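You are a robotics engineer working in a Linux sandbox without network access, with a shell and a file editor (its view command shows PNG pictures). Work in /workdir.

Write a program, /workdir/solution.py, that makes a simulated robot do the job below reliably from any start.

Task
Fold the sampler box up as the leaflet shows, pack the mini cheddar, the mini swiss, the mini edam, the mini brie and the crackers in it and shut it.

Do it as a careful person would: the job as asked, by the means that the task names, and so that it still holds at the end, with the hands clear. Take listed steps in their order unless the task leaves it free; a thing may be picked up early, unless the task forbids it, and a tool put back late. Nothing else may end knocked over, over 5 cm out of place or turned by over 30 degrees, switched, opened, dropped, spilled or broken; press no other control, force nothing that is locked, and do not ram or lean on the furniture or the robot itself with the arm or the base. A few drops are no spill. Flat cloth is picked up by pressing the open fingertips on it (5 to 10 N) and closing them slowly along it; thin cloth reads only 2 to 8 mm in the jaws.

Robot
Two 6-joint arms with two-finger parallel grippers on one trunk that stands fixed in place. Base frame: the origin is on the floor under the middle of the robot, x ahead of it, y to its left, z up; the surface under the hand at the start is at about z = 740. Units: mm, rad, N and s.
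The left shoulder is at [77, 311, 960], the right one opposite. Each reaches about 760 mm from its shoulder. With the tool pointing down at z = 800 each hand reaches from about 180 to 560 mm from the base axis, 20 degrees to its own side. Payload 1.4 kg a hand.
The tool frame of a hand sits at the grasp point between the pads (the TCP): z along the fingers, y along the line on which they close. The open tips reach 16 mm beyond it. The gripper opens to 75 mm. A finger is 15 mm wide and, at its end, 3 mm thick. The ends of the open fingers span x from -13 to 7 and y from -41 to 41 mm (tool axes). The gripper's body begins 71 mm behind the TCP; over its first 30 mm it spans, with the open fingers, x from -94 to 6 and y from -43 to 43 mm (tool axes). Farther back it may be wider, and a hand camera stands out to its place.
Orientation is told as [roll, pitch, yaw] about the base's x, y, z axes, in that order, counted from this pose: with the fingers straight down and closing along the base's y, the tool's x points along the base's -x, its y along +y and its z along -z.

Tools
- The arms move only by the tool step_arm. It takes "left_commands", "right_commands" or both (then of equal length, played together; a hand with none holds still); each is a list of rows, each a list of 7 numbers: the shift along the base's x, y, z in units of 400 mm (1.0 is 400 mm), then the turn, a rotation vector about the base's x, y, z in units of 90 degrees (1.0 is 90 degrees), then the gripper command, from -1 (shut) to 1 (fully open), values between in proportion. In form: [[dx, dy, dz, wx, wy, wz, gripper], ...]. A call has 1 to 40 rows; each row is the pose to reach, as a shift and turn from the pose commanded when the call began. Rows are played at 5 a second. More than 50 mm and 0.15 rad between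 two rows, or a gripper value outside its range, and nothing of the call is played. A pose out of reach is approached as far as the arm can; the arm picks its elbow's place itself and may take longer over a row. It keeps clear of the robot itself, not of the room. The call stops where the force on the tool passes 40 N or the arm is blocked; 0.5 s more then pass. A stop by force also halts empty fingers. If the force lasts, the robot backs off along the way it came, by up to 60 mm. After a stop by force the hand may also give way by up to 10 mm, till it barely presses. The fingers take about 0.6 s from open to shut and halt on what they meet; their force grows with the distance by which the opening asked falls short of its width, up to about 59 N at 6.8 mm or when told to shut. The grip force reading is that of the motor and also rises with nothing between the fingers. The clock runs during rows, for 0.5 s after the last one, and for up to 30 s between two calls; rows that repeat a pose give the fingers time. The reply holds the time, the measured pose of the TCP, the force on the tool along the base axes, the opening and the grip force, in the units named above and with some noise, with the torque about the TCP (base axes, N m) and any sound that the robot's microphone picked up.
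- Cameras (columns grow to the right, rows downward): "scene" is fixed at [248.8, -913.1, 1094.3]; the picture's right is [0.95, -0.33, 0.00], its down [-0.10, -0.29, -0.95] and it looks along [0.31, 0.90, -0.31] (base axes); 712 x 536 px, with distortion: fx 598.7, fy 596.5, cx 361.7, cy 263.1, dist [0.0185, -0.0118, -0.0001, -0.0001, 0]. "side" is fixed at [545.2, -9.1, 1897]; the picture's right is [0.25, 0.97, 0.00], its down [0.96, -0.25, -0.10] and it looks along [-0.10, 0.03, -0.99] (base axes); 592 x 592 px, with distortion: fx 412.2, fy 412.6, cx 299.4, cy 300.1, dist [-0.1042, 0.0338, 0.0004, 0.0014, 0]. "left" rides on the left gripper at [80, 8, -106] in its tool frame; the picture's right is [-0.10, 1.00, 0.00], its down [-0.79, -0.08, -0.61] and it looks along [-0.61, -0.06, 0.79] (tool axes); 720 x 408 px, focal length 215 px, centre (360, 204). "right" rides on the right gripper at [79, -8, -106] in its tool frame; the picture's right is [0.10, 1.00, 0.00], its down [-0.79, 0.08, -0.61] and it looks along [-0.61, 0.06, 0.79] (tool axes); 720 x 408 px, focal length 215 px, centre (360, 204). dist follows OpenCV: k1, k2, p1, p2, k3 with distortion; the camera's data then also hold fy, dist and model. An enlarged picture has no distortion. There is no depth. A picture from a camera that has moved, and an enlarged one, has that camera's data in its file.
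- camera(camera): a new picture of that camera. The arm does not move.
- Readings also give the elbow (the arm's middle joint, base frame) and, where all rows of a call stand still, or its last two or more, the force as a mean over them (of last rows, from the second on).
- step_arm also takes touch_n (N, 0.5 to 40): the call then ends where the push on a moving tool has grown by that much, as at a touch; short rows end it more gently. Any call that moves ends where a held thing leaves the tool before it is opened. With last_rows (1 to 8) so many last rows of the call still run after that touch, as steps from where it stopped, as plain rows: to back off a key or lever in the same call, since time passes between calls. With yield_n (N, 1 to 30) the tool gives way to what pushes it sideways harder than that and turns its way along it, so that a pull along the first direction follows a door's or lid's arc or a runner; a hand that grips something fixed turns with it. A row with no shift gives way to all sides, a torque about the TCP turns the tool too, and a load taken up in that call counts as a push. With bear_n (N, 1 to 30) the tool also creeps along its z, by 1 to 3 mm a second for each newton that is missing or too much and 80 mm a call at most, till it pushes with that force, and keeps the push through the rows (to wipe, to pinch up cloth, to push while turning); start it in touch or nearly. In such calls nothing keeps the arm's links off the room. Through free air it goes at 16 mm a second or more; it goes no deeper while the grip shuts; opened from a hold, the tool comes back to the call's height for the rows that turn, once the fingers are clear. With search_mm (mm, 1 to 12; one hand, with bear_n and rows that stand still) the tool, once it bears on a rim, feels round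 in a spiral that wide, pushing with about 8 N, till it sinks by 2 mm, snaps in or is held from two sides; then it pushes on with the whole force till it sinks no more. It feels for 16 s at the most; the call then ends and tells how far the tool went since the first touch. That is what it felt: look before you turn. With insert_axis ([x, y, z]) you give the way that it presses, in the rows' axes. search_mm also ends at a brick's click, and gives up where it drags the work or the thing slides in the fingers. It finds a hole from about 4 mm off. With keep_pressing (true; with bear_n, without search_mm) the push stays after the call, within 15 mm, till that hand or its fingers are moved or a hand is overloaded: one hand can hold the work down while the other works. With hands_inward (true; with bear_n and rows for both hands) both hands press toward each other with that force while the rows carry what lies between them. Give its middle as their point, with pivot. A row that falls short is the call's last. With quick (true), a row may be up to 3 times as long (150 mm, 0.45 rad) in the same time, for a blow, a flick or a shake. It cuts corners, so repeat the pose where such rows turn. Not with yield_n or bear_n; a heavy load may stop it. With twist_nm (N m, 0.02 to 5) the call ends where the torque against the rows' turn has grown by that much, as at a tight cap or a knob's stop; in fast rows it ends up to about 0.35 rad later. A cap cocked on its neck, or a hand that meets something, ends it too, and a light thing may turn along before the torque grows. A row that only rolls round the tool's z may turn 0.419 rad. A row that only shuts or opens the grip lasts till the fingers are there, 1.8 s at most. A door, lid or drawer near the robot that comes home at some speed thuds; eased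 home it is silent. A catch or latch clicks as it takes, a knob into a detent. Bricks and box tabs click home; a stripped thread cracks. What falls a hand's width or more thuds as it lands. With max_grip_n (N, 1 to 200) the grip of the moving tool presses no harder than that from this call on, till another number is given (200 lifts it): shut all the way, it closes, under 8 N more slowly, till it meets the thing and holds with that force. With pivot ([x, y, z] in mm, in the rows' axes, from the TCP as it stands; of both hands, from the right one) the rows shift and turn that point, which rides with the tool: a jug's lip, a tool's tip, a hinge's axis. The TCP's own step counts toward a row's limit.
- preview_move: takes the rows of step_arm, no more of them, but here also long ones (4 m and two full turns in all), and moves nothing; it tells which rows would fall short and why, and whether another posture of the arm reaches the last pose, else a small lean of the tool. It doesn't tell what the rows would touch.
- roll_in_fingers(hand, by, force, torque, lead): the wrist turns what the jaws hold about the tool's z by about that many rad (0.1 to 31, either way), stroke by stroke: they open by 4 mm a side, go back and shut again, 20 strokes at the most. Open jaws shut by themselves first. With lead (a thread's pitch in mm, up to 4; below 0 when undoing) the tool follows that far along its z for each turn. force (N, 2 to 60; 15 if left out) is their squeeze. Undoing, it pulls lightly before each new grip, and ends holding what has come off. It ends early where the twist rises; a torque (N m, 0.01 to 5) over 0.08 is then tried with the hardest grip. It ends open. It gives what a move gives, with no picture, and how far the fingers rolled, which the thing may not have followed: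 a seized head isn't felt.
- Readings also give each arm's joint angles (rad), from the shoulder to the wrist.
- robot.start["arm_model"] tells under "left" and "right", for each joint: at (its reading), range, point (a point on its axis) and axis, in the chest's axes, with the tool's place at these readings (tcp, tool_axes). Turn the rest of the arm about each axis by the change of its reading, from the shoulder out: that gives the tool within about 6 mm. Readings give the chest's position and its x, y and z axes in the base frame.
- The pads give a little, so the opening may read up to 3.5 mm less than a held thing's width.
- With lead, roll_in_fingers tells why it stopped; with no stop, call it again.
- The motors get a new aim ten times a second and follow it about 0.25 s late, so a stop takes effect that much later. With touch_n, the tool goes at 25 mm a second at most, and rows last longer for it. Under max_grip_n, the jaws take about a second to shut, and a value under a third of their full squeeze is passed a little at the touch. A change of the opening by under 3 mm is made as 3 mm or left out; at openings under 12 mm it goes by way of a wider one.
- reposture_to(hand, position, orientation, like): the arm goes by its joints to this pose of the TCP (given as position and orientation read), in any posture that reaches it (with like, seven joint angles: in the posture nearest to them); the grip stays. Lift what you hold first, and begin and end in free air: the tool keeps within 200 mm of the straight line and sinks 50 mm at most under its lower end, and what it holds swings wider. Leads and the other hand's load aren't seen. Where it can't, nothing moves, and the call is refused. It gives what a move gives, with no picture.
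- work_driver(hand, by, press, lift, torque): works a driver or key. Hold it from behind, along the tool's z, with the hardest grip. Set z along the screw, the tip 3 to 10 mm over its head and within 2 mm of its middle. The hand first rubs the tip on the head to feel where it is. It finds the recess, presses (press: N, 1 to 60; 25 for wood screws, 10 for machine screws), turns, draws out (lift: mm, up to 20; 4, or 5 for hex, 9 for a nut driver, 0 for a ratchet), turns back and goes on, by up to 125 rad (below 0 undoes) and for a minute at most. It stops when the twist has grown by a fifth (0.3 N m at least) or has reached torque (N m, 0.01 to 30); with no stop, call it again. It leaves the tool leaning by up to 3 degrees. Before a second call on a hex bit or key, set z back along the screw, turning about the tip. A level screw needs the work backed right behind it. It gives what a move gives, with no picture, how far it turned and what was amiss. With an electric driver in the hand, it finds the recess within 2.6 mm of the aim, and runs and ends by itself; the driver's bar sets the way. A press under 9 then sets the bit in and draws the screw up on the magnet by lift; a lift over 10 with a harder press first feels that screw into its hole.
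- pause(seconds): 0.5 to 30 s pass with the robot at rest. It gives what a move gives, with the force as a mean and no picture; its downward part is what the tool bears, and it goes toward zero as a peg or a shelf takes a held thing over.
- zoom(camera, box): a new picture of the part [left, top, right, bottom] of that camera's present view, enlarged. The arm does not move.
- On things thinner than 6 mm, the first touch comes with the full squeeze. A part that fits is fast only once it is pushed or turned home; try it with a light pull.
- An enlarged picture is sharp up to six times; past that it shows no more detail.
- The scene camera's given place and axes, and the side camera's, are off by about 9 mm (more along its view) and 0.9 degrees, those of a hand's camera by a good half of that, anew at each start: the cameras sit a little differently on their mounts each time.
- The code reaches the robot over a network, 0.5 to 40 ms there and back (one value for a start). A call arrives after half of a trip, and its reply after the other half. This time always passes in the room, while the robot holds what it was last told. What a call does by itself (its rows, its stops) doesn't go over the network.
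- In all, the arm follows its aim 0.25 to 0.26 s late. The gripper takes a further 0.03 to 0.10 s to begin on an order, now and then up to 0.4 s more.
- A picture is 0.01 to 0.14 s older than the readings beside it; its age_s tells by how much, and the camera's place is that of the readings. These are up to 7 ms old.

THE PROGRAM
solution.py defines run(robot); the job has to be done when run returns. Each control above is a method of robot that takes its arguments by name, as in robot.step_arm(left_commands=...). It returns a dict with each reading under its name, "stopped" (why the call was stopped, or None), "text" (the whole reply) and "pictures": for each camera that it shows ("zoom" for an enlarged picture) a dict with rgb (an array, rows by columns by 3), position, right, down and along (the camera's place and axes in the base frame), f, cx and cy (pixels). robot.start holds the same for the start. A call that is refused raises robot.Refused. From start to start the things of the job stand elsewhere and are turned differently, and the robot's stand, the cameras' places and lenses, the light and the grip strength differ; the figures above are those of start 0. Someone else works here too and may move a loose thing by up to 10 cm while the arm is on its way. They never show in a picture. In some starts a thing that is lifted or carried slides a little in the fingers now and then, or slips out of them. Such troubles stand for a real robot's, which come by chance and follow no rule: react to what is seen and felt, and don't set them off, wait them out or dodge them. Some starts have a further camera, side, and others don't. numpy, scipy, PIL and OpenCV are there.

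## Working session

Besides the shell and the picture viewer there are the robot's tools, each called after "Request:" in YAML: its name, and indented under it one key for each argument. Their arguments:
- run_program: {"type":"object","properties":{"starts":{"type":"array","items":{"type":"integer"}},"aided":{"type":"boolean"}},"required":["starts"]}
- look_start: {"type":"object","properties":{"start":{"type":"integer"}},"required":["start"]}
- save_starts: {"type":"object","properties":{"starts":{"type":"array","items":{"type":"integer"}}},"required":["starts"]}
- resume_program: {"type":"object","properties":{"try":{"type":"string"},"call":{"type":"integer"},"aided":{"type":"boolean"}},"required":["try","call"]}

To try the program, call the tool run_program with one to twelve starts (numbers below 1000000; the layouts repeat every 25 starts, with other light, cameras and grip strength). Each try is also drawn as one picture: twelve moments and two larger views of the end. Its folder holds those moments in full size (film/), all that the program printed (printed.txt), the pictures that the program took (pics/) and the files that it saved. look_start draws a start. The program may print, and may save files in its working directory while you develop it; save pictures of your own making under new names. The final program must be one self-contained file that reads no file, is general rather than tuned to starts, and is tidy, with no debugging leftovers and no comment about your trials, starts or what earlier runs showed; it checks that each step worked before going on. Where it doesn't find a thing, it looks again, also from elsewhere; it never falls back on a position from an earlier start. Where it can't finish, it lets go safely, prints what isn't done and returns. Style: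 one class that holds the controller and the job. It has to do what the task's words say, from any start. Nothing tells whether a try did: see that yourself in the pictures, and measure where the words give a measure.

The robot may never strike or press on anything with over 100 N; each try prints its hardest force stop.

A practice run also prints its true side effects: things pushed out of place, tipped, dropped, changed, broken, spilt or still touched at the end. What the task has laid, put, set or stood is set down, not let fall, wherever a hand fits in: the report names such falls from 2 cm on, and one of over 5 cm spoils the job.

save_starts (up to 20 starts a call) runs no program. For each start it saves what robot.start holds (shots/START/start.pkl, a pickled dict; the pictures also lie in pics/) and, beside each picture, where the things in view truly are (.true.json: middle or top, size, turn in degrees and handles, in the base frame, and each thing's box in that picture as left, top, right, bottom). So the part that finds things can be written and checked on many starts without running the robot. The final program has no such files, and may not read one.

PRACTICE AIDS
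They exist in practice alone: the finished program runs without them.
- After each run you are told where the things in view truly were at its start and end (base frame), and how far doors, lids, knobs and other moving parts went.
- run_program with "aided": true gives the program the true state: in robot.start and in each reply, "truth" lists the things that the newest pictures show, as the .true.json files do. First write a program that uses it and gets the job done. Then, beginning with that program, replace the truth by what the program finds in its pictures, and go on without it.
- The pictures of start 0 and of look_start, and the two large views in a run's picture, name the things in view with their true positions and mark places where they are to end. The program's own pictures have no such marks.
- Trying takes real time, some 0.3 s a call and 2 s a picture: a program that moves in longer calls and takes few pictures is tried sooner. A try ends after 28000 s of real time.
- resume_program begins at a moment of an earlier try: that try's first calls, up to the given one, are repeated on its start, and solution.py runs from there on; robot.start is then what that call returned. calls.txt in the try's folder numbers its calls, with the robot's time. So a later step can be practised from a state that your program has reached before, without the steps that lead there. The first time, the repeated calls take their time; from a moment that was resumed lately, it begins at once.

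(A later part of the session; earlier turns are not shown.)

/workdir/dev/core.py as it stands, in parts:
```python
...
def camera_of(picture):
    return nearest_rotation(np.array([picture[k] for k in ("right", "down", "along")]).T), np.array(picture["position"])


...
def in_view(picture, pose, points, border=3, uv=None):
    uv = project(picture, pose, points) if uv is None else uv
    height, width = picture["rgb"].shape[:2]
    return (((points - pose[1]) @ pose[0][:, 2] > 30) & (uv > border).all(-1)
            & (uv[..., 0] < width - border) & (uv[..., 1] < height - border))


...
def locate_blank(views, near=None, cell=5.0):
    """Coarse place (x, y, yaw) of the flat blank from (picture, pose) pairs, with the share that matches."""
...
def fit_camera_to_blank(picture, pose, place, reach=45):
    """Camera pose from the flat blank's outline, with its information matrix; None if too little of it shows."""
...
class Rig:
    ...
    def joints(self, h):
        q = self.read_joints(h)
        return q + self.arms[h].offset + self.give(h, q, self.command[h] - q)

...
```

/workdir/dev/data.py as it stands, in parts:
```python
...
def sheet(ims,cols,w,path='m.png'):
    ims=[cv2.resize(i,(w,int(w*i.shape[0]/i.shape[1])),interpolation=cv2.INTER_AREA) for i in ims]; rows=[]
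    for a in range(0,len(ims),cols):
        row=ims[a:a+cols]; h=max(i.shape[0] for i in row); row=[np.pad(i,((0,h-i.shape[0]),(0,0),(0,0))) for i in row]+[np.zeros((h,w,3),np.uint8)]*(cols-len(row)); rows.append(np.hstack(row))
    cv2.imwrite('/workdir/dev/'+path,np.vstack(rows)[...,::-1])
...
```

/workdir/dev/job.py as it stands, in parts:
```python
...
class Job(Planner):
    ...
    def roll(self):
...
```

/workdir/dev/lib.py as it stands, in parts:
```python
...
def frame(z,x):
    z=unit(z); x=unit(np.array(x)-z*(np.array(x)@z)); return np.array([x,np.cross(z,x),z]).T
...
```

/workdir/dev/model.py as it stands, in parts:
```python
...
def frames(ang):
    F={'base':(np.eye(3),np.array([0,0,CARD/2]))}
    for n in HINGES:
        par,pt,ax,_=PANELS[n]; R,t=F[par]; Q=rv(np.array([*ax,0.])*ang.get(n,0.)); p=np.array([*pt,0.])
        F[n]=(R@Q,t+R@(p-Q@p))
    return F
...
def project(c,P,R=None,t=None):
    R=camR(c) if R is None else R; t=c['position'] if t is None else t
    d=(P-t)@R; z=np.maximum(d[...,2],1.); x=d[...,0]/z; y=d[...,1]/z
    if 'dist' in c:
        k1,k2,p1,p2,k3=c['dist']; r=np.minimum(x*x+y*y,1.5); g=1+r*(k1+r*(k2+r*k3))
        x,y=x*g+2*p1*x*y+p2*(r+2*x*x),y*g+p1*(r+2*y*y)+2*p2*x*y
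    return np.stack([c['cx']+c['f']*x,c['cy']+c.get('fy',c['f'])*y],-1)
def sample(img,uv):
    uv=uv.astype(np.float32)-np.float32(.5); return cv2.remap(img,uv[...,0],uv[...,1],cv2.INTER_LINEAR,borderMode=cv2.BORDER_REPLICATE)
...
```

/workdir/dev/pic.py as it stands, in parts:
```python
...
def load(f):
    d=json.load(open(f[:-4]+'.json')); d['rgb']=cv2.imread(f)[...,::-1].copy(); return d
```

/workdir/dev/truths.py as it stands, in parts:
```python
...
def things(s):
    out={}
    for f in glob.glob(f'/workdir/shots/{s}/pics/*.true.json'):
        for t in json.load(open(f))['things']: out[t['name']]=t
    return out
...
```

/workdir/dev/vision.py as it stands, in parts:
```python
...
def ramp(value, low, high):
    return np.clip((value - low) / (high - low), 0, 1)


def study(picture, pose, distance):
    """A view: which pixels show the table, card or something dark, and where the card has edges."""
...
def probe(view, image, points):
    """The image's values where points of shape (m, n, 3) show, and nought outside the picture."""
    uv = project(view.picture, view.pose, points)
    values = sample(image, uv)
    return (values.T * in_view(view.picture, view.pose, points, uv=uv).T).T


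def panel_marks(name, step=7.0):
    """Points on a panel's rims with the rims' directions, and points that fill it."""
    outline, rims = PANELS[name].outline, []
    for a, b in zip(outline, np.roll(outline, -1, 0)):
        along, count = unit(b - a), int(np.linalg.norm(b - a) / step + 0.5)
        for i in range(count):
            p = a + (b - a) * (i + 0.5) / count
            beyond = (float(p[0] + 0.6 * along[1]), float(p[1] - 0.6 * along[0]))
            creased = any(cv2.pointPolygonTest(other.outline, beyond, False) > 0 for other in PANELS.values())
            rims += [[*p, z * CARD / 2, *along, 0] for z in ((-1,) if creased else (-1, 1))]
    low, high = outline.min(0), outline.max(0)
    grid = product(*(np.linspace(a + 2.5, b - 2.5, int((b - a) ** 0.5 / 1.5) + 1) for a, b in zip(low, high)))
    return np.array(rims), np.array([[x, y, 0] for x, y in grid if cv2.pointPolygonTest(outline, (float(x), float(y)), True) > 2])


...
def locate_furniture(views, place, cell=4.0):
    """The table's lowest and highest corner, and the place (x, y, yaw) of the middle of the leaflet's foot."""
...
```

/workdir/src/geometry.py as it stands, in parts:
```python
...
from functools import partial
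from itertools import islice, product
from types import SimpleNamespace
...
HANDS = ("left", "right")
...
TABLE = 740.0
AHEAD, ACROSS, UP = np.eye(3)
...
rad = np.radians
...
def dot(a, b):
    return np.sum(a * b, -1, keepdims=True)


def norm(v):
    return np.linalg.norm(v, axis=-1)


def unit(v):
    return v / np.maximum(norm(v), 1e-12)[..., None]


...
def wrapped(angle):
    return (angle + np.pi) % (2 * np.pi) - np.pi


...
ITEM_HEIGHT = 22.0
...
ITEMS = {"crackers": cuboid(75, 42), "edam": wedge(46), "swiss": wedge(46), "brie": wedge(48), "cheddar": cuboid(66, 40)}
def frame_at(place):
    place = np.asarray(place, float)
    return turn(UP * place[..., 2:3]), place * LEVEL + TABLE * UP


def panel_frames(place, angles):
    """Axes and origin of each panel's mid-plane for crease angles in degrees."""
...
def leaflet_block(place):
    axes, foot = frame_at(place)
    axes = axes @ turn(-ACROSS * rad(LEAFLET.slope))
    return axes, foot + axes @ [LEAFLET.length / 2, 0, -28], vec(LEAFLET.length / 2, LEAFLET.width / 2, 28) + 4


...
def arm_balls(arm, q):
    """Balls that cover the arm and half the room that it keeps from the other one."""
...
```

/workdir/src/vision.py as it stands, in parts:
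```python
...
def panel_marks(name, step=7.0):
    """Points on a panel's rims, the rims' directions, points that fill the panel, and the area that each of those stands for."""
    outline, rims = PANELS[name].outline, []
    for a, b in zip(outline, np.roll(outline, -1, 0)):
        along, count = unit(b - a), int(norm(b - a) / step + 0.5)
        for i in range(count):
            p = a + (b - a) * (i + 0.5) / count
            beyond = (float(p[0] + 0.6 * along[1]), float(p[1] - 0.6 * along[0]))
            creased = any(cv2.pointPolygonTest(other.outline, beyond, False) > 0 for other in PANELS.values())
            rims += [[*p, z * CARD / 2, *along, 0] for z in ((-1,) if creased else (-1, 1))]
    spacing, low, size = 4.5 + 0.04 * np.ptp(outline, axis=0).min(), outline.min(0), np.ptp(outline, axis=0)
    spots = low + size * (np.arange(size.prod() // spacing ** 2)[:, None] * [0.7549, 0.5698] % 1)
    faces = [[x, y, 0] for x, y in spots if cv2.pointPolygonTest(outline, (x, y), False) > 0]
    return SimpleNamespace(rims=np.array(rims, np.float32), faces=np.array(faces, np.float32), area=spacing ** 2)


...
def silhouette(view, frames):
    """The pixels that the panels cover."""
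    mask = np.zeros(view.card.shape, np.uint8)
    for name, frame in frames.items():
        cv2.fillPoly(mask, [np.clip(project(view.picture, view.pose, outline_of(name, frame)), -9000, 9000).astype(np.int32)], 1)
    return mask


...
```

```bash
cd /workdir; ls shots | tr '\n' ' '; ls shots/0 shots/0/pics; cat dev/data.py dev/truths.py dev/tk.py dev/par.sh dev/ll.sh dev/mv.py dev/f3.py dev/dry.py; grep -n "def item_evidence" -A40 dev/vision.py | head -80; ls runs | tail -12; df -h /workdir | tail -1
```

```text
0 1 10 100 101 102 103 104 105 106 107 108 109 11 110 111 112 113 114 115 116 117 118 119 12 13 14 15 16 17 18 19 2 20 21 22 23 24 3 4 5 6 7 8 9 shots/0:
pics
start.pkl

shots/0/pics:
000_left.json
000_left.png
000_left.true.json
000_right.json
000_right.png
000_right.true.json
000_scene.json
000_scene.png
000_scene.true.json
000_side.json
000_side.png
000_side.true.json
"""Recorded observations with their pictures."""
from lab import *
import json,functools
@functools.lru_cache(None)
def dataset(run):
    d=glob.glob(f'/workdir/runs/{run}*')[0] if '/' not in run else run
    fs=sorted(glob.glob(d+'/pics/*.json'),key=lambda f:int(os.path.basename(f).split('_')[0])); fs=[f for f in fs if 'true' not in f and not os.path.basename(f).startswith('000')]
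    metas=[json.load(open(f)) for f in fs]; R=records(d+'/obs.pkl'); j=0
    for r in R:
        for s in r['shots']:
            m=s['meta']
            k=next((k for k in range(j,len(fs)) if all(np.allclose(metas[k][q],m[q],atol=.06) for q in('f','cx','cy','position')) and abs(metas[k].get('age_s',0)-m.get('age_s',0))<.0011),None)
            s['file']=None if k is None else fs[k][:-4]+'png'
            if k is not None: j=k+1
    return R
def pic(s): return {**s['meta'],'rgb':cv2.imread(s['file'])[...,::-1].copy()}
def sheet(ims,cols,w,path='m.png'):
    ims=[cv2.resize(i,(w,int(w*i.shape[0]/i.shape[1])),interpolation=cv2.INTER_AREA) for i in ims]; rows=[]
    for a in range(0,len(ims),cols):
        row=ims[a:a+cols]; h=max(i.shape[0] for i in row); row=[np.pad(i,((0,h-i.shape[0]),(0,0),(0,0))) for i in row]+[np.zeros((h,w,3),np.uint8)]*(cols-len(row)); rows.append(np.hstack(row))
    cv2.imwrite('/workdir/dev/'+path,np.vstack(rows)[...,::-1])
def wire(s,place,angles,colour=(255,0,255),im=None,items={}):
    p=pic(s); im=p['rgb'] if im is None else im
    for n,(R,t) in panel_frames(place,angles).items():
        o=PANELS[n].outline; uv=project(p,s['pose'],t+np.c_[o,0*o[:,0]]@R.T)-.5
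        cv2.polylines(im,[np.round(uv*16).astype(np.int32)],True,colour,1,cv2.LINE_AA,4)
    for n,pl in items.items():
        R,t=frame_at(pl); o=ITEMS[n].outline; uv=project(p,s['pose'],t+np.c_[o,0*o[:,0]+22]@R.T)-.5
        cv2.polylines(im,[np.round(uv*16).astype(np.int32)],True,colour,1,cv2.LINE_AA,4)
    return im
import json,glob,numpy as np,pickle
def things(s):
    out={}
    for f in glob.glob(f'/workdir/shots/{s}/pics/*.true.json'):
        for t in json.load(open(f))['things']: out[t['name']]=t
    return out
if __name__=='__main__':
  for s in range(25):
    T=things(s); b=T['sampler box']
    st=pickle.load(open(f'/workdir/shots/{s}/start.pkl','rb'))
    print(s,b['centre'],b['size'],b['yaw'],T['sampler box inside']['size'],list(st['pictures']), len(T))
    print('    ',[(n[-7:],T[n]['centre'][:2],T[n]['size'],T[n]['yaw']) for n in T if not n.startswith('sampler')])
"""Run the tracker over a recorded run, each time from the program's own prediction of what changed."""
from data import *
def views_of(r,cams=None):
    out=[]
    for s in r['shots']:
        if s['zoom'] and (cams is None or s['cam'] in cams):
            v=study(pic(s),s['pose'],norm(s['pose'][1]-frame_at(r['place'])[1])); v.loose=s['cam'] in HANDS; v.shot=s; out.append(v)
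    return out
if __name__=='__main__':
  cams=os.environ.get('CAMS'); cams=cams and cams.split(',')
  for run in sys.argv[1:]:
    R=[r for r in dataset('/workdir/runs/'+run) if r['kind']=='observe']; last=dict.fromkeys(CREASES,0.); seen=dict(last); res=[]; E=[]; T=[]; PE=[]
    for r in R:
        guess={n:(r['angles'][n] if abs(r['angles'][n]-seen[n])>.01 else last[n]) for n in CREASES}; seen=r['seen']
        t=time.process_time(); vs=views_of(r,cams); st=track_box(vs,state_of(r['place'],guess)); T.append(time.process_time()-t)
        place,last=meaning(st); box,a,_=r['truth']; n=r['shots'][0]['n']; res.append((n,st,[v.picture['cx']-v.shot['meta']['cx'] for v in vs]))
        a=dict(a)
        if 'inner' in a and 'top' in seen: a['inner']=a['inner']+seen['top']
        a.pop('top',None); [a.pop(e,None) for e in EARS[:2] if seen['front']>85]; err={k:st[ENTRIES.index(k)]-v for k,v in a.items()}; E+=[(k,e) for k,e in err.items() if abs(a[k])>3]
        pe=np.r_[place[:2]-box[:2],np.degrees(wrapped(place[2]-box[2]))]; PE.append(pe)
        bad={k:f'{a[k]:.0f}>{a[k]+e:.0f}' for k,e in err.items() if abs(e)>5}
        stale={k:f'{seen[k]:.0f}>{last[k]:.0f}' for k in CREASES if k not in a and k not in('top','inner') and abs(seen[k]-last[k])>7}
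        if bad or np.abs(pe).max()>2.5 or (stale and os.environ.get('ST')): print(run[4:],n,pe if np.abs(pe).max()>2.5 else '',*[f'{SH[k]} {v}' for k,v in bad.items()],'| stale:' if os.environ.get('ST') else '',*[f'{SH[k]} {v}' for k,v in stale.items() if os.environ.get('ST')])
    pickle.dump(res,open(f'/tmp/tk_{run}.pkl','wb')); e=np.array([e for k,e in E]); PE=np.array(PE)
    print(run[4:],'n',len(R),'cpu %.1f'%np.mean(T),'angle med %.1f p90 %.1f'%(np.median(abs(e)),np.percentile(abs(e),90)),'place mean',PE.mean(0),'sd',PE.std(0),flush=True)
#!/bin/bash
# par.sh script args... : split args over two processes
export OMP_NUM_THREADS=1 OPENBLAS_NUM_THREADS=1
s=$1; shift; a=(); b=(); i=0
for x in "$@"; do if (( i++ % 2 )); then b+=($x); else a+=($x); fi; done
timeout 560 python $s "${a[@]}" > /tmp/a.txt 2>/tmp/a.err & timeout 560 python $s "${b[@]}" > /tmp/b.txt 2>/tmp/b.err; wait
cat /tmp/a.txt /tmp/b.txt | ${SORT:-sort -s -n -k1,1} | cut -c1-${W:-420}; tail -n 6 /tmp/a.err; cmp -s /tmp/a.err /tmp/b.err || tail -n 4 /tmp/b.err
#!/bin/bash
# last run's log
cut -c1-${W:-230} $(ls -d /workdir/runs/*/ | tail -1)log.txt | sed "$2" | tail -n ${1:-30}
import sys; sys.path.insert(0,'/workdir/dev')
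from lab import *
run,h,a,b=sys.argv[1],sys.argv[2],int(sys.argv[3]),int(sys.argv[4])
d=sorted(glob.glob(f'/workdir/runs/{run}*'),key=len)[0]
c=offline(sorted(glob.glob(d+'/state*.pkl'),key=os.path.getmtime)[-1])
for m in records(d+'/moves.pkl'):
    if a<=m['n']<=b:
        A,o=frame_at(m['place']); x=m[h]; arm=c.arms[h]; q=x['q']+arm.offset+FLEX_PER_NM*gravity_torque(arm,x['q'])
        p,R=forward(arm,q)[:2]; tips=[(p+R@[0,s*x['gap']/2,15]-o)@A for s in (1,-1)]
        i=lambda v:','.join('%.0f'%u for u in v); print(m['n'],*map(i,tips),'z',i(100*R[:,2]@A),'F',i(x['F']@A),'push',i(x['push'][:3]@A),'trim',i(10*np.degrees(x['trim'])),'gap %.0f'%x['gap'])
from f2 import *
from truths import things
F=pickle.load(open('furn.pkl','rb'))
def world(s,cls=Strokes):
    c=offline(s,cls); T=things(s); b=T['sampler box']; c.place=np.array([*b['centre'][:2],rad(b['yaw'])]); c.table=np.array(F[s][0]); c.furniture=[leaflet_block(np.ravel(F[s][1:]))]
    c.items={n.split()[-1]:np.r_[t['centre'][:2],rad(t['yaw'])] for n,t in T.items() if n.split()[-1] in ITEMS and 'goal' not in n}
    return c
fm=lambda p: f'{p.score:.1f}/{p.margin:.1f}' if p.score>0 else '-'
if __name__=='__main__':
  for s in range(25):
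    c=world(s); out=[]
    for n in SIDES:
        d=c.supposing(items={})
        goal=np.array([400,10*-np.sign(np.cos(c.place[2])),c.place[2]+wrapped(np.pi*(np.cos(c.place[2])<0)-c.place[2])])
        out+=[n,fm(d.plan_lift(n)),fm(d.supposing(angles={**Z,n:22}).plan_fold(n,152)),'shift',fm(d.supposing(angles={**Z,n:82}).plan_slide(np.linspace(c.place,goal,4)))]
    print(s,np.round(c.place[:2]),round(np.degrees(c.place[2])),*out,'drag',fm(d.plan_slide(np.linspace(c.place,goal,4))),flush=True)
  c=offline(); ys=(-50,-10,30,70,110)
  for name,ang,f in STEPS[4:8]:
    print(name,*[f'\n {x} '+' '.join(fm(f(c.supposing(place=np.array([x,y,np.pi]),angles={**Z,**ang}))) for y in ys) for x in (380,400,420,440)])
"""Dry run of the decision logic with ideal outcomes."""
from f3 import *
from lab import *
class Dry(Job):
    def observe(s): pass
    def attempt(s,label,plan,action,*a,most=4):
        s.out.append(f'{label.replace("the ","").replace("make way to","→")[:22]} {plan.margin:.1f}' if plan.margin<ENOUGH or 'aside' in label or label[:4] in('move','fetc') else ('→' if label[:4]=='make' else label[0]))
        s.tries[label]=s.tries.get(label,0)+1
        if s.tries[label]>most: raise Stuck(label)
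        if not plan.strokes: raise Setback(label)
        f=getattr(action,'func',action).__name__; a=(*getattr(action,'args',()),*a); A=s.angles
        if f=='lift': A[a[0]]=22
        if f=='raise_front': A.update(front=37,top=0,inner=17)
        if f=='crease_top': A.update(front=28,top=52,inner=11)
        if f=='press_tabs': s.clicked=True
        if f in('fold','fold_ear'): A[a[0]]=rest_angle(a[1]) if f=='fold' else 88
        if f=='fold' and a[0] in SIDES: A.update({e:-35 for e in subtree(a[0])[1:]})
        if f=='roll': A.update({'front':90,'top':80,'inner':100,'side+':89,'side-':89})
        if f=='prop': A.update(back=14)
        if f=='swing': A.update(back=31)
        if f=='shut': A.update(back=90,lid=90)
        if f=='shift': s.place=a[0]
        if f=='fetch': s.items[a[0]]=plan.strokes[0].pick['goal']
        if f=='carry': s.items[a[0]]=plan.strokes[1].pick['place']
    def retreat(s): pass
if __name__=='__main__':
  for k in map(int,sys.argv[1:]):
    c=world(k,Dry); c.out=[]; t=time.time()
    try: c.loop()
    except Stuck as e: c.out.append('STUCK '+str(e))
    print(k,'%.0fs'%(time.time()-t),len(c.out),' '.join(o if len(o)==1 else f'[{o}]' for o in c.out),flush=True)
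154:def item_evidence(view, name):
155-    """For each pixel, how much it speaks for an item: its own colours do, the table's and the card's against."""
156-    warm, sallow = view.warm, view.sallow
157-    own = {"cheddar": ramp(warm, 0.085, 0.11) * ramp(sallow, 0.1, 0.13),
158-           "swiss": ramp(warm, -0.03, 0) * ramp(warm, 0.11, 0.08) * ramp(sallow - 0.5 * warm, 0.085, 0.115),
159-           "edam": ramp(warm, 0.1, 0.15) * ramp(sallow, 0.06, 0.03),
160-           "brie": view.pale + ramp(sallow, -0.01, -0.03) * ramp(view.total, 280, 340),
161-           "crackers": ramp(sallow, -0.05, -0.08) * ramp(warm, -0.03, -0.06)}
162-    mine = np.minimum(own.pop(name), 1)
163-    lit = np.maximum(ramp(view.total, 150, 230), ramp(np.hypot(warm, sallow), 0.06, 0.1))
164-    return mine + (1 - mine) * (0.4 * lit * (1 - view.table) * (1 - 0.8 * view.card) - view.table), mine
085_start22
086_start22
087_start22
088_start22
089_start22
090_start0
090_start1
090_start11
090_start16
090_start17
090_start24
090_start5
/dev/vda        252G  3.4G   78G   5% /
```

```bash
cd /workdir; python - <<'E'
import json
T=json.load(open('shots/3/pics/000_side.true.json'))
for t in (T if isinstance(T,list) else T['things']):
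    if 'sampler box ' not in t['name']: print(t)
E
```

```text
{'name': 'sampler box', 'centre': [441.0, -62.0, 741.0], 'size': [193.0, 203.0, 3.0], 'yaw': -166.0, 'tilt': 0, 'foot_top_z': [740.0, 743.0], 'box': [228, 299, 354, 418]}
{'name': 'mini cheddar', 'centre': [425.0, 234.0, 751.0], 'size': [66.0, 40.0, 22.0], 'yaw': -41.0, 'tilt': 0, 'foot_top_z': [740.0, 762.0], 'box': [172, 424, 195, 457]}
{'name': 'mini swiss', 'centre': [297.0, -288.0, 751.0], 'size': [75.0, 48.0, 22.0], 'yaw': -74.0, 'tilt': 0, 'foot_top_z': [740.0, 762.0], 'box': [401, 328, 429, 360]}
{'name': 'mini edam', 'centre': [635.0, 233.0, 751.0], 'size': [75.0, 48.0, 22.0], 'yaw': -65.0, 'tilt': 0, 'foot_top_z': [740.0, 762.0], 'box': [120, 347, 149, 381]}
{'name': 'mini brie', 'centre': [505.0, 339.0, 751.0], 'size': [75.0, 50.0, 22.0], 'yaw': -116.0, 'tilt': 0, 'foot_top_z': [740.0, 762.0], 'box': [103, 425, 140, 449]}
{'name': 'crackers', 'centre': [574.0, -518.0, 751.0], 'size': [75.0, 42.0, 22.0], 'yaw': -179.0, 'tilt': 0, 'foot_top_z': [740.0, 762.0], 'box': [391, 191, 425, 219]}
```

```bash
cd /workdir/dev; cat > itm0.py <<'E'
from data import *
from truths import things
import json
ims=[]
for s in (3,9,104,111,116,118):
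    st=pickle.load(open(f'/workdir/shots/{s}/start.pkl','rb')); T=things(s); row=[]
    for cam in ('side','scene'):
        p=st['pictures'][cam]; pose=camera_of(p)
        for n,t in T.items():
            if n.split()[-1] in ITEMS and 'goal' not in n:
                uv=project(p,pose,np.array(t['centre'])); 
                r=32 if cam=='side' else 48
                c=cv2.getRectSubPix(p['rgb'],(2*r,2*r),tuple(map(float,uv))); ims.append(cv2.resize(c,(140,140),interpolation=cv2.INTER_CUBIC))
    while len(ims)%10: ims.append(np.zeros((140,140,3),np.uint8))
sheet(ims,10,140)
E
python itm0.py
```

```text
(no output)
```

View /workdir/dev/m.png

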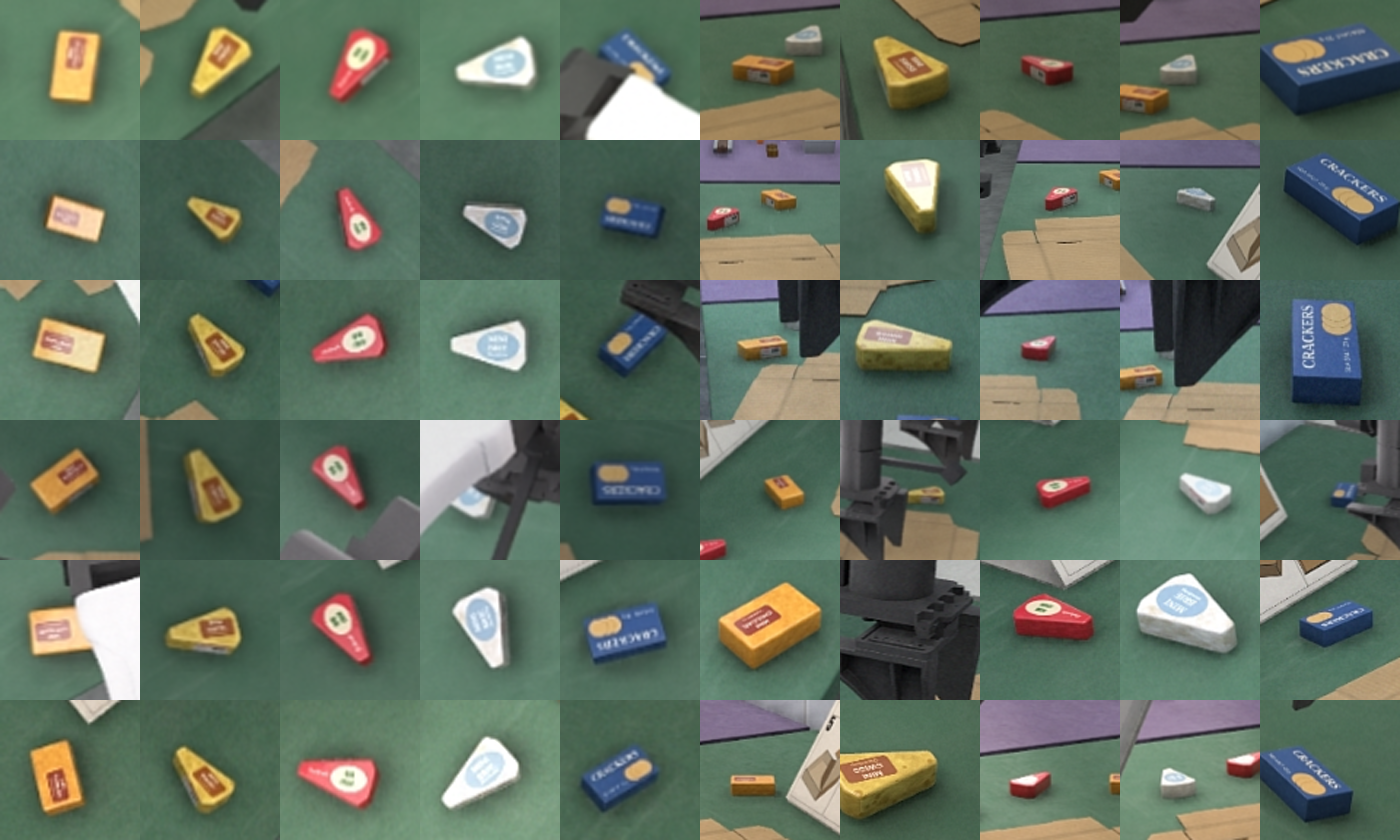

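```bash
cd /workdir/dev; cat > itm1.py <<'E'
"""Calibrated views of the saved starts."""
from data import *
from truths import things
out={}
for s in [*range(25),*range(100,120)]:
    st=pickle.load(open(f'/workdir/shots/{s}/start.pkl','rb')); T=things(s); b=T['sampler box']; place=np.array([*b['centre'][:2],rad(b['yaw'])])
    poses={}
    for cam,p in st['pictures'].items():
        pose=camera_of(p); seen,_=locate_blank([(p,pose)],near=place); fit=fit_camera_to_blank(p,pose,seen)
        if fit:
            spin=frame_at(place)[0]@frame_at(seen)[0].T; poses[cam]=(spin@fit.R,spin@(fit.t-frame_at(seen)[1])+frame_at(place)[1])
    items={n.split()[-1]:np.r_[t['centre'][:2],rad(t['yaw'])] for n,t in T.items() if n.split()[-1] in ITEMS and 'goal' not in n}
    vs=[study(st['pictures'][c],poses[c],1000) for c in ('scene','side') if c in poses]
    table,leaf=locate_furniture(vs,place)
    out[s]=dict(place=place,poses=poses,items=items,table=table,leaf=leaf); print(s,list(poses),len(items),end='; ')
pickle.dump(out,open('itm.pkl','wb'))
E
time python itm1.py
```

```text
0 ['scene', 'right', 'left', 'side'] 5; 1 ['scene', 'right', 'left', 'side'] 5; 2 ['scene', 'right', 'left', 'side'] 5; 3 ['scene', 'right', 'left', 'side'] 5; 4 ['scene', 'right', 'left', 'side'] 5; 5 ['scene', 'right', 'left', 'side'] 5; 6 ['scene', 'right', 'left', 'side'] 5; 7 ['scene', 'right', 'left', 'side'] 5; 8 ['scene', 'right', 'left', 'side'] 5; 9 ['scene', 'right', 'left', 'side'] 5; 10 ['scene', 'right', 'left', 'side'] 5; 11 ['scene', 'right', 'left', 'side'] 5; 12 ['scene', 'right', 'left', 'side'] 5; 13 ['scene', 'right', 'left', 'side'] 5; 14 ['scene', 'right', 'side'] 5; 15 ['scene', 'right', 'left', 'side'] 5; 16 ['scene', 'right', 'left', 'side'] 5; 17 ['scene', 'left', 'side'] 5; 18 ['scene',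 'right', 'left', 'side'] 5; 19 ['scene', 'right', 'left', 'side'] 5; 20 ['scene', 'right', 'left', 'side'] 5; 21 ['scene', 'right', 'left', 'side'] 5; 22 ['scene', 'right', 'left', 'side'] 5; 23 ['scene', 'right', 'left', 'side'] 5; 24 ['scene', 'right', 'left', 'side'] 5; 100 ['scene', 'right', 'left', 'side'] 5; 101 ['scene', 'right', 'left', 'side'] 5; 102 ['scene', 'right', 'left', 'side'] 5; 103 ['scene', 'right', 'left', 'side'] 5; 104 ['scene', 'right', 'left', 'side'] 5; 105 ['scene', 'right', 'left', 'side'] 5; 106 ['scene', 'right', 'left', 'side'] 5; 107 ['scene', 'right', 'left', 'side'] 5; 108 ['scene', 'right', 'left', 'side'] 5; 109 ['scene', 'right', 'left', 'side'] 5; 110 ['scene', 'right', 'left', 'side'] 5; 111 ['scene', 'right', 'left', 'side'] 5; 112 ['scene', 'right', 'left', 'side'] 5; 113 ['scene', 'right', 'left', 'side'] 5; 114 ['scene', 'right', 'left', 'side'] 5; 115 ['scene', 'right', 'left', 'side'] 5; 116 ['scene', 'right', 'left', 'side'] 5; 117 ['scene', 'right', 'left', 'side'] 5; 118 ['scene', 'right', 'left', 'side'] 5; 119 ['scene', 'right', 'left', 'side'] 5; 
real	0m18.242s
user	0m17.886s
sys	0m0.280s
```

```bash
cd /workdir/runs; grep -n -i -B2 -A3 "left the tool" 090_start1/log.txt 090_start24/log.txt | cut -c1-260 | head -50
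```

```text
090_start1/log.txt-15-   -> (475,111,171) 
090_start1/log.txt-16-@260 t=227 move the swiss 4.6 r5.8 pla=[_366_-399___-2],gri=[1_0] | r5.2 pla=[_374_-496____1],gri=[1_0]
090_start1/log.txt:17:   SETBACK 287 Setback('stopped in row 4 (right hand): the force on the tool passed its limit at 40 N (the readings are from  ['attempt', 'carry', 'set_down', 'follow', 'play'] [279 STOP row 4 (right hand): the held thing left the tool; t
090_start1/log.txt-18-   -> (475,111,171) swiss off 7 
090_start1/log.txt-19-@296 t=252 move the swiss 4.5 r5.6 pla=[_359_-397___-2],gri=[1_0] | r5.2 pla=[_374_-496____1],gri=[1_0]
090_start1/log.txt-20-   -> (475,111,171) 
--
090_start24/log.txt-7-   -> (371,-18,199) s-=90 fe-=-38 be-=-40 
090_start24/log.txt-8-@180 t=152 move the edam 4.5 l4.8 pla=[370_284___3],gri=[-1__0] | l4.7 pla=[412_414__-1],gri=[-1__0]
090_start24/log.txt:9:   SETBACK 219 Setback('stopped in row 4 (left hand): the held thing left the tool; the commanded pose is now the measured on ['attempt', 'attempt', 'carry', 'follow', 'play'] [203 STOP row 4 (left hand): the held thing left the tool; the
090_start24/log.txt-10-   -> (371,-18,199) 
090_start24/log.txt-11-@228 t=181 move the edam 4.5 l5.0 pla=[373_283___2],gri=[-1__0] | l4.7 pla=[412_414__-1],gri=[-1__0]
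090_start24/log.txt-12-   -> (371,-18,199) 
--
090_start24/log.txt-43-   -> (426,93,179) front=52 inner=21 s+=89 
090_start24/log.txt-44-@1067 t=773 roll the front wall 3.9 l2.8 alo=0,fli=1,lea=45,pit=0 | r2.3 spo=[_0_60],hea=96,pit=30
090_start24/log.txt:45:   -> (426,90,179) off [-0. -3.  0.] front=90 top=77 inner=102 s-=90 fe-=90  [1124 STOP row 1 (left hand): the held thing left the tool; the commanded pose is now the measu] [1130 STOP row 1 (left hand): the held thing left the tool; the
090_start24/log.txt-46-@1157 t=834 press the tabs home 4.8 l2.6 alo=0,fli=1,ske=0
090_start24/log.txt-47-   -> (426,90,179) top=81 inner=98  [1176 heard: click, click]
090_start24/log.txt-48-@1181 t=850 lift the wing- 2.8 r2.7 alo=289,fli=1,pit=0
```

```bash
cd /workdir/dev; cat > itm2.py <<'E'
from data import *
D=pickle.load(open('itm.pkl','rb')); im=np.zeros((2*450,3*450,3),np.uint8)+40; tot={}
names=[*ITEMS,'bg']
for s,d in D.items():
    st=pickle.load(open(f'/workdir/shots/{s}/start.pkl','rb'))
    for cam,pose in d['poses'].items():
        p=st['pictures'][cam]; v=study(p,pose,1000)
        for i,n in enumerate(names):
            if n=='bg': R,t=frame_at(d['place']); pts=t+np.c_[np.random.uniform(-90,90,(30,2))*[1,3]+[0,60],np.zeros(30)+3]@R.T
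            else:
                R,t=frame_at(d['items'][n]); o=ITEMS[n].outline; w=np.random.dirichlet(np.ones(len(o))*.5,60); pts=t+np.c_[.85*w@o,np.random.choice([22,22,10],60)]@R.T
            ok=in_view(p,pose,pts)
            if not ok.all(): continue
            uv=project(p,pose,pts)[None]; a,b,T=(sample(x,uv)[0] for x in (v.warm,v.sallow,v.total)); c=sample(p['rgb'],uv)[0]
            for aa,bb,cc,TT in zip(a,b,c,T):
                x,y=int((aa+.3)*500),int((.4-bb)*600)
                if 0<=x<450 and 0<=y<450 and TT>100: im[i//3*450+y,i%3*450+x]=cc
for i,n in enumerate(names):
    sub=im[i//3*450:][:450,i%3*450:][:,:450]
    for a in np.arange(-.2,.6,.1): x=int((a+.3)*500); sub[::4,x]=160 if abs(a)<.01 else 80
    for b in np.arange(-.3,.4,.1): y=int((.4-b)*600); sub[y,::4]=160 if abs(b)<.01 else 80
    cv2.putText(im,n,(i%3*450+330,i//3*450+430),0,.7,(255,255,255))
cv2.imwrite('m.png',im[...,::-1])
E
python itm2.py
```

```text
(no output)
```

View /workdir/dev/m.png

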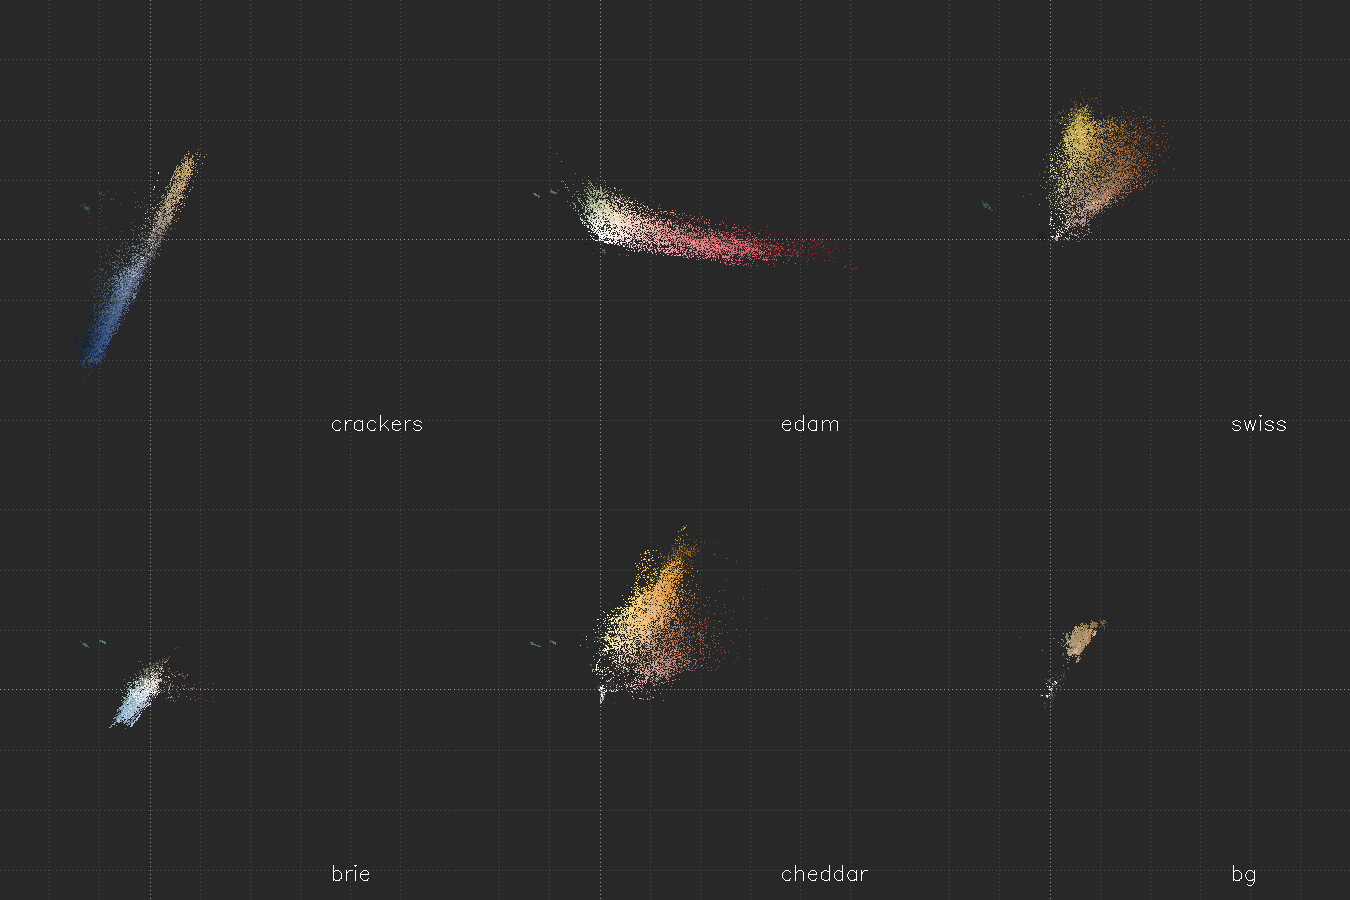

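```bash
cd /workdir; cat >> src/vision.py <<'E'


# ------------------------------------------------------------------ finding the goods


def item_marks(item, spacing=4.0):
    """Points that fill an item's top and sides, and for each the normal times the share of the top's area that it stands for."""
    outline, marks = item.outline.astype(np.float32), []
    for a, b in zip(outline, np.roll(outline, -1, 0)):
        count = int(norm(b - a) * ITEM_HEIGHT / spacing ** 2)
        marks += [[*(a + u * (b - a)), v * ITEM_HEIGHT, *(unit(b - a)[::-1] * [1, -1]), 0] for u, v in scattered(count)]
    spots = outline.min(0) + np.ptp(outline, axis=0) * scattered(np.ptp(outline, axis=0).prod() // spacing ** 2)
    top = [[x, y, ITEM_HEIGHT, 0, 0, 1] for x, y in spots if cv2.pointPolygonTest(outline, (x, y), False) > 0]
    marks = np.array(marks + top, np.float32)
    return marks[:, :3], marks[:, 3:] / len(top)


ITEM_MARKS = {name: item_marks(item) for name, item in ITEMS.items()}


def hidden_by(view, balls, blocks):
    """The pixels that balls and blocks cover."""
    mask = np.zeros(view.card.shape, np.uint8)
    for centre, radius in zip(*balls):
        depth = (centre - view.pose[1]) @ view.pose[0][:, 2]
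        if depth > 3 * radius:
            cv2.circle(mask, project(view.picture, view.pose, centre).astype(int).tolist(), int(view.picture["f"] * radius / depth), 1, -1)
    for axes, middle, half in blocks:
        corners = project(view.picture, view.pose, middle + np.array(list(product((-1, 1), repeat=3))) * half @ axes.T)
        cv2.fillConvexPoly(mask, cv2.convexHull(np.clip(corners, -9000, 9000).astype(np.int32)), 1)
    return mask


def item_evidence(view, frames, hidden):
    """For each item, how much each pixel speaks for it: its own colours do, and those of the table and the box's floor against."""
    warm, sallow, total = view.warm, view.sallow, view.total
    golden, lemon = ramp(sallow, 0.11, 0.14), ramp(sallow - 1.9 * warm, -0.02, 0.02)
    own = {"crackers": ramp(sallow, -0.06, -0.09), "edam": ramp(warm, 0.11, 0.16) * ramp(sallow, 0.035, 0.015),
           "brie": ramp(sallow, -0.005, -0.02) * ramp(sallow, -0.08, -0.06) * ramp(total, 280, 360) * ramp(warm, 0.03, 0),
           "swiss": golden * lemon, "cheddar": golden * (1 - lemon)}
    card = cv2.dilate(silhouette(view, frames), np.ones((5, 5), np.uint8)) * ramp(np.hypot(warm - 0.065, sallow - 0.088), 0.06, 0.04)
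    walls = silhouette(view, {name: frame for name, frame in frames.items() if frame[0][2, 2] < 0.97 or frame[1][2] > TABLE + 9})
    lit = np.maximum(ramp(total, 150, 240), ramp(np.hypot(warm, sallow), 0.06, 0.1) * ramp(total, 40, 70))
    thing = 0.6 * lit * (1 - view.table) * (1 - card) * (1 - hidden) - 0.8 * (view.table + card * (1 - walls))
    colours = sum(own.values())
    alike = {"swiss": own["cheddar"], "cheddar": own["swiss"], "crackers": own["brie"] + golden}
    return {name: (thing + 0.6 * (1 - hidden) * (2 * mine - colours + 0.7 * alike.get(name, 0))).astype(np.float32) for name, mine in own.items()}


def item_score(views, name, places, floor, stride=1):
    """For each place, the evidence within the item's outline, summed over the views."""
    (axes, origin), (points, normals) = frame_at(places), ITEM_MARKS[name]
    axes, origin = axes.astype(np.float32).transpose(0, 2, 1), (origin + floor * UP).astype(np.float32)[:, None]
    points, normals = points[::stride] @ axes + origin, normals[::stride] @ axes
    return stride * sum(view.weight * (probe(view, view.goods[name], points) * np.maximum(dot(normals, unit(view.pose[1] - origin))[..., 0], 0)).sum(1)
                        for view in views)


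def fit_item(views, name, place, floor=0.0):
    """The best place of an item near a guess, and its score."""
    for step, turns, stride in ((6, range(-180, 180, 15), 5), (3, range(-12, 13, 4), 2), (1, range(-4, 5, 2), 1)):
        shifts = step * np.arange(-2, 3)
        places = place + np.array(list(product(shifts, shifts, rad(turns))))
        scores = item_score(views, name, places, floor, stride)
        place = places[scores.argmax()]
    return place, scores.max()


def item_peaks(views, name, low, high, count=2, cell=6.0):
    """The likeliest spots for an item between two corners."""
    xs, ys = (np.arange(a, b, cell) for a, b in zip(low, high))
    ground = np.stack(np.broadcast_arrays(xs[:, None], ys[None], TABLE + 0.75 * ITEM_HEIGHT), -1)
    votes = cv2.blur(sum(view.weight * np.maximum(probe(view, view.goods[name], ground), -0.3) for view in views).astype(np.float32), (7, 7))
    for _ in range(count):
        i, j = np.unravel_index(votes.argmax(), votes.shape)
        cv2.circle(votes, (int(j), int(i)), int(45 / cell), -9.0, -1)
        yield np.array([xs[i], ys[j], 0.0])


def locate_items(views, known, table):
    """Place and score of each item; no two can be at one place."""
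    choices = []
    for name in ITEMS:
        fits = [fit_item(views, name, guess) for guess in ([known[name]] if name in known else [])]
        for guess in item_peaks(views, name, table[0] + 10, table[1] - 10):
            if all(norm(guess[:2] - place[:2]) > 15 for place, _ in fits):
                fits.append(fit_item(views, name, guess))
        choices.append([(place, score + 0.25 * (name in known and i == 0)) for i, (place, score) in enumerate(fits)] + [(None, 0.0)])

    def worth(fits):
        places = [place[:2] for place, _ in fits if place is not None]
        return sum(score for _, score in fits) - 9 * sum(norm(a - b) < 28 for a, b in combinations(places, 2))

    return dict(zip(ITEMS, max(product(*choices), key=worth)))
E
python - <<'E'
import re
p='/workdir/src/vision.py'; s=open(p).read()
s=s.replace("spots = low + size * (np.arange(size.prod() // spacing ** 2)[:, None] * [0.7549, 0.5698] % 1)","spots = low + size * scattered(size.prod() // spacing ** 2)")
s=s.replace('''def panel_marks(name, step=7.0):''','''def scattered(count):
    """Points that fill the unit square evenly."""
    return (0.5 + np.arange(count)[:, None] * [0.7549, 0.5698]) % 1


def panel_marks(name, step=7.0):''')
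open(p,'w').write(s)
p='/workdir/src/geometry.py'; s=open(p).read()
s=s.replace("from itertools import islice, product","from itertools import combinations, islice, product")
open(p,'w').write(s)
E
cd dev; cat > itm3.py <<'E'
from data import *
D=pickle.load(open('itm.pkl','rb')); cams=os.environ.get('CAMS','scene,side,left,right').split(',')
class Rb: pass
E=[]
for s in map(int,sys.argv[1:]):
    d=D[s]; r=Rb(); r.start=pickle.load(open(f'/workdir/shots/{s}/start.pkl','rb')); c=Job(r); t=time.process_time()
    balls=[np.concatenate(x) for x in zip(*[arm_balls(c.arms[h],c.joints(h)) for h in HANDS])]; vs=[]
    for cam,pose in d['poses'].items():
        if cam not in cams: continue
        v=study(r.start['pictures'][cam],pose,1000); v.weight=.4 if cam in HANDS else 1
        v.goods=item_evidence(v,panel_frames(d['place'],c.angles),hidden_by(v,balls,[leaflet_block(d['leaf'])] if d['leaf'] is not None else [])); vs.append(v)
    F=locate_items(vs,{},d['table']); out=[]
    for n,(p,sc) in F.items():
        if p is None: out.append(f'{n} none'); continue
        e=p-d['items'][n]; k=len(ITEMS[n].turns); e[2]=np.degrees(wrapped(k*e[2])/k); E.append([*e,sc])
        if norm(e[:2])>4 or abs(e[2])>8 or sc<.6: out.append(f'{n} {e} {sc:.2f}')
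    if out: print(s,*out)
E=np.array(E); print(999,'median',np.median(abs(E),0),'p90',np.percentile(abs(E),90,axis=0),'cpu',time.process_time()-t)
E
./par.sh itm3.py $(seq 0 24) $(seq 100 119)
```

```text
0 brie [404.  96. 129.] 1.95
1 brie [ 346. -933.    6.] 2.29
6 crackers [-3. -3.  1.] 2.56 swiss [-4. -1.  2.] 2.32
8 swiss [-5. -2.  1.] 2.61 brie [ 461. -920.  110.] 2.12
12 crackers [-4.  1.  2.] 2.53 brie [ 4. -1.  1.] 1.97
13 crackers [6. 1. 0.] 2.61 swiss [4. 1. 0.] 2.73
15 brie [ 277.  400. -153.] 2.35
16 brie [451. 140. -49.] 2.33 cheddar [-4. -8. -1.] 0.89
18 crackers [5. 1. 0.] 1.18 swiss [ 4. -1.  2.] 2.32
20 crackers [4. 1. 1.] 2.58 brie [403. 218. 162.] 2.13
101 cheddar none
102 brie [ 288. -983.   21.] 2.38
104 brie [561. 170. 102.] 1.80
106 crackers [-3. -3. -1.] 2.42 brie [ 4. -2.  0.] 1.35
108 crackers [-4.  1.  1.] 2.42 edam [ 4. -2.  1.] 1.68 swiss [-5. -1.  0.] 2.57 brie [ 4. -2. -3.] 1.66 cheddar [2. 6. 1.] 0.86
109 cheddar none
111 brie [  596. -1043.    63.] 1.53
113 crackers [5. 1. 2.] 2.51 brie [ -16. -186.   96.] 1.50 cheddar [-3.  3.  3.] 2.09
114 swiss none
115 edam [4. 1. 2.] 2.64 brie [ 285.  436. -149.] 1.53
116 swiss [4. 1. 3.] 1.41 brie [  447. -1108.    44.] 2.26
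117 edam [-3.  3.  5.] 1.68
118 swiss [ 5. -1.  0.] 3.03
119 brie [327.  88. -36.] 1.18
999 median [2.  1.  1.  2.1] p90 [4.  3.  4.  2.6] cpu 0.5303171250000016
999 median [2. 1. 1. 2.] p90 [4.  2.  3.  2.5] cpu 0.5726328799999987
```

```bash
cd /workdir/dev; cat > itm4.py <<'E'
exec(open('itm3.py').read().split('E=[]')[0])
ims=[]
for s in map(int,sys.argv[2:]):
    d=D[s]; r=Rb(); r.start=pickle.load(open(f'/workdir/shots/{s}/start.pkl','rb')); c=Job(r)
    balls=[np.concatenate(x) for x in zip(*[arm_balls(c.arms[h],c.joints(h)) for h in HANDS])]; vs=[]
    for cam,pose in d['poses'].items():
        if cam not in cams: continue
        v=study(r.start['pictures'][cam],pose,1000); v.weight=.4 if cam in HANDS else 1; v.cam=cam
        v.goods=item_evidence(v,panel_frames(d['place'],c.angles),hidden_by(v,balls,[leaflet_block(d['leaf'])] if d['leaf'] is not None else [])); vs.append(v)
    F=locate_items(vs,{},d['table']); print(s,d['table'].ravel(),F[sys.argv[1]])
    for v in vs:
        if v.cam in HANDS: continue
        im=v.picture['rgb'].copy(); e=np.clip(128+110*v.goods[sys.argv[1]],0,255).astype(np.uint8)[...,None].repeat(3,2)
        for n,(p,_) in F.items():
            if p is None: continue
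            R,t=frame_at(p); o=ITEMS[n].outline; uv=project(v.picture,v.pose,t+np.c_[o,0*o[:,0]+22]@R.T)-.5
            for i in (im,e): cv2.polylines(i,[np.round(uv*16).astype(np.int32)],True,(255,0,255),1,cv2.LINE_AA,4)
        ims+=[im,e]
sheet(ims,4,400)
E
python itm4.py brie 0 1 113
```

```text
0 [ 258. -740.  976.  532.] (array([984. , 415. ,  -0.5]), np.float64(1.9468176131225081))
1 [ 310. -588. 1024.  684.] (array([1030. , -580. ,   -1.9]), np.float64(2.2920616026596408))
113 [ 258. -688.  980.  588.] (array([714. ,  20. ,  -0.9]), np.float64(1.4973683483039943))
```

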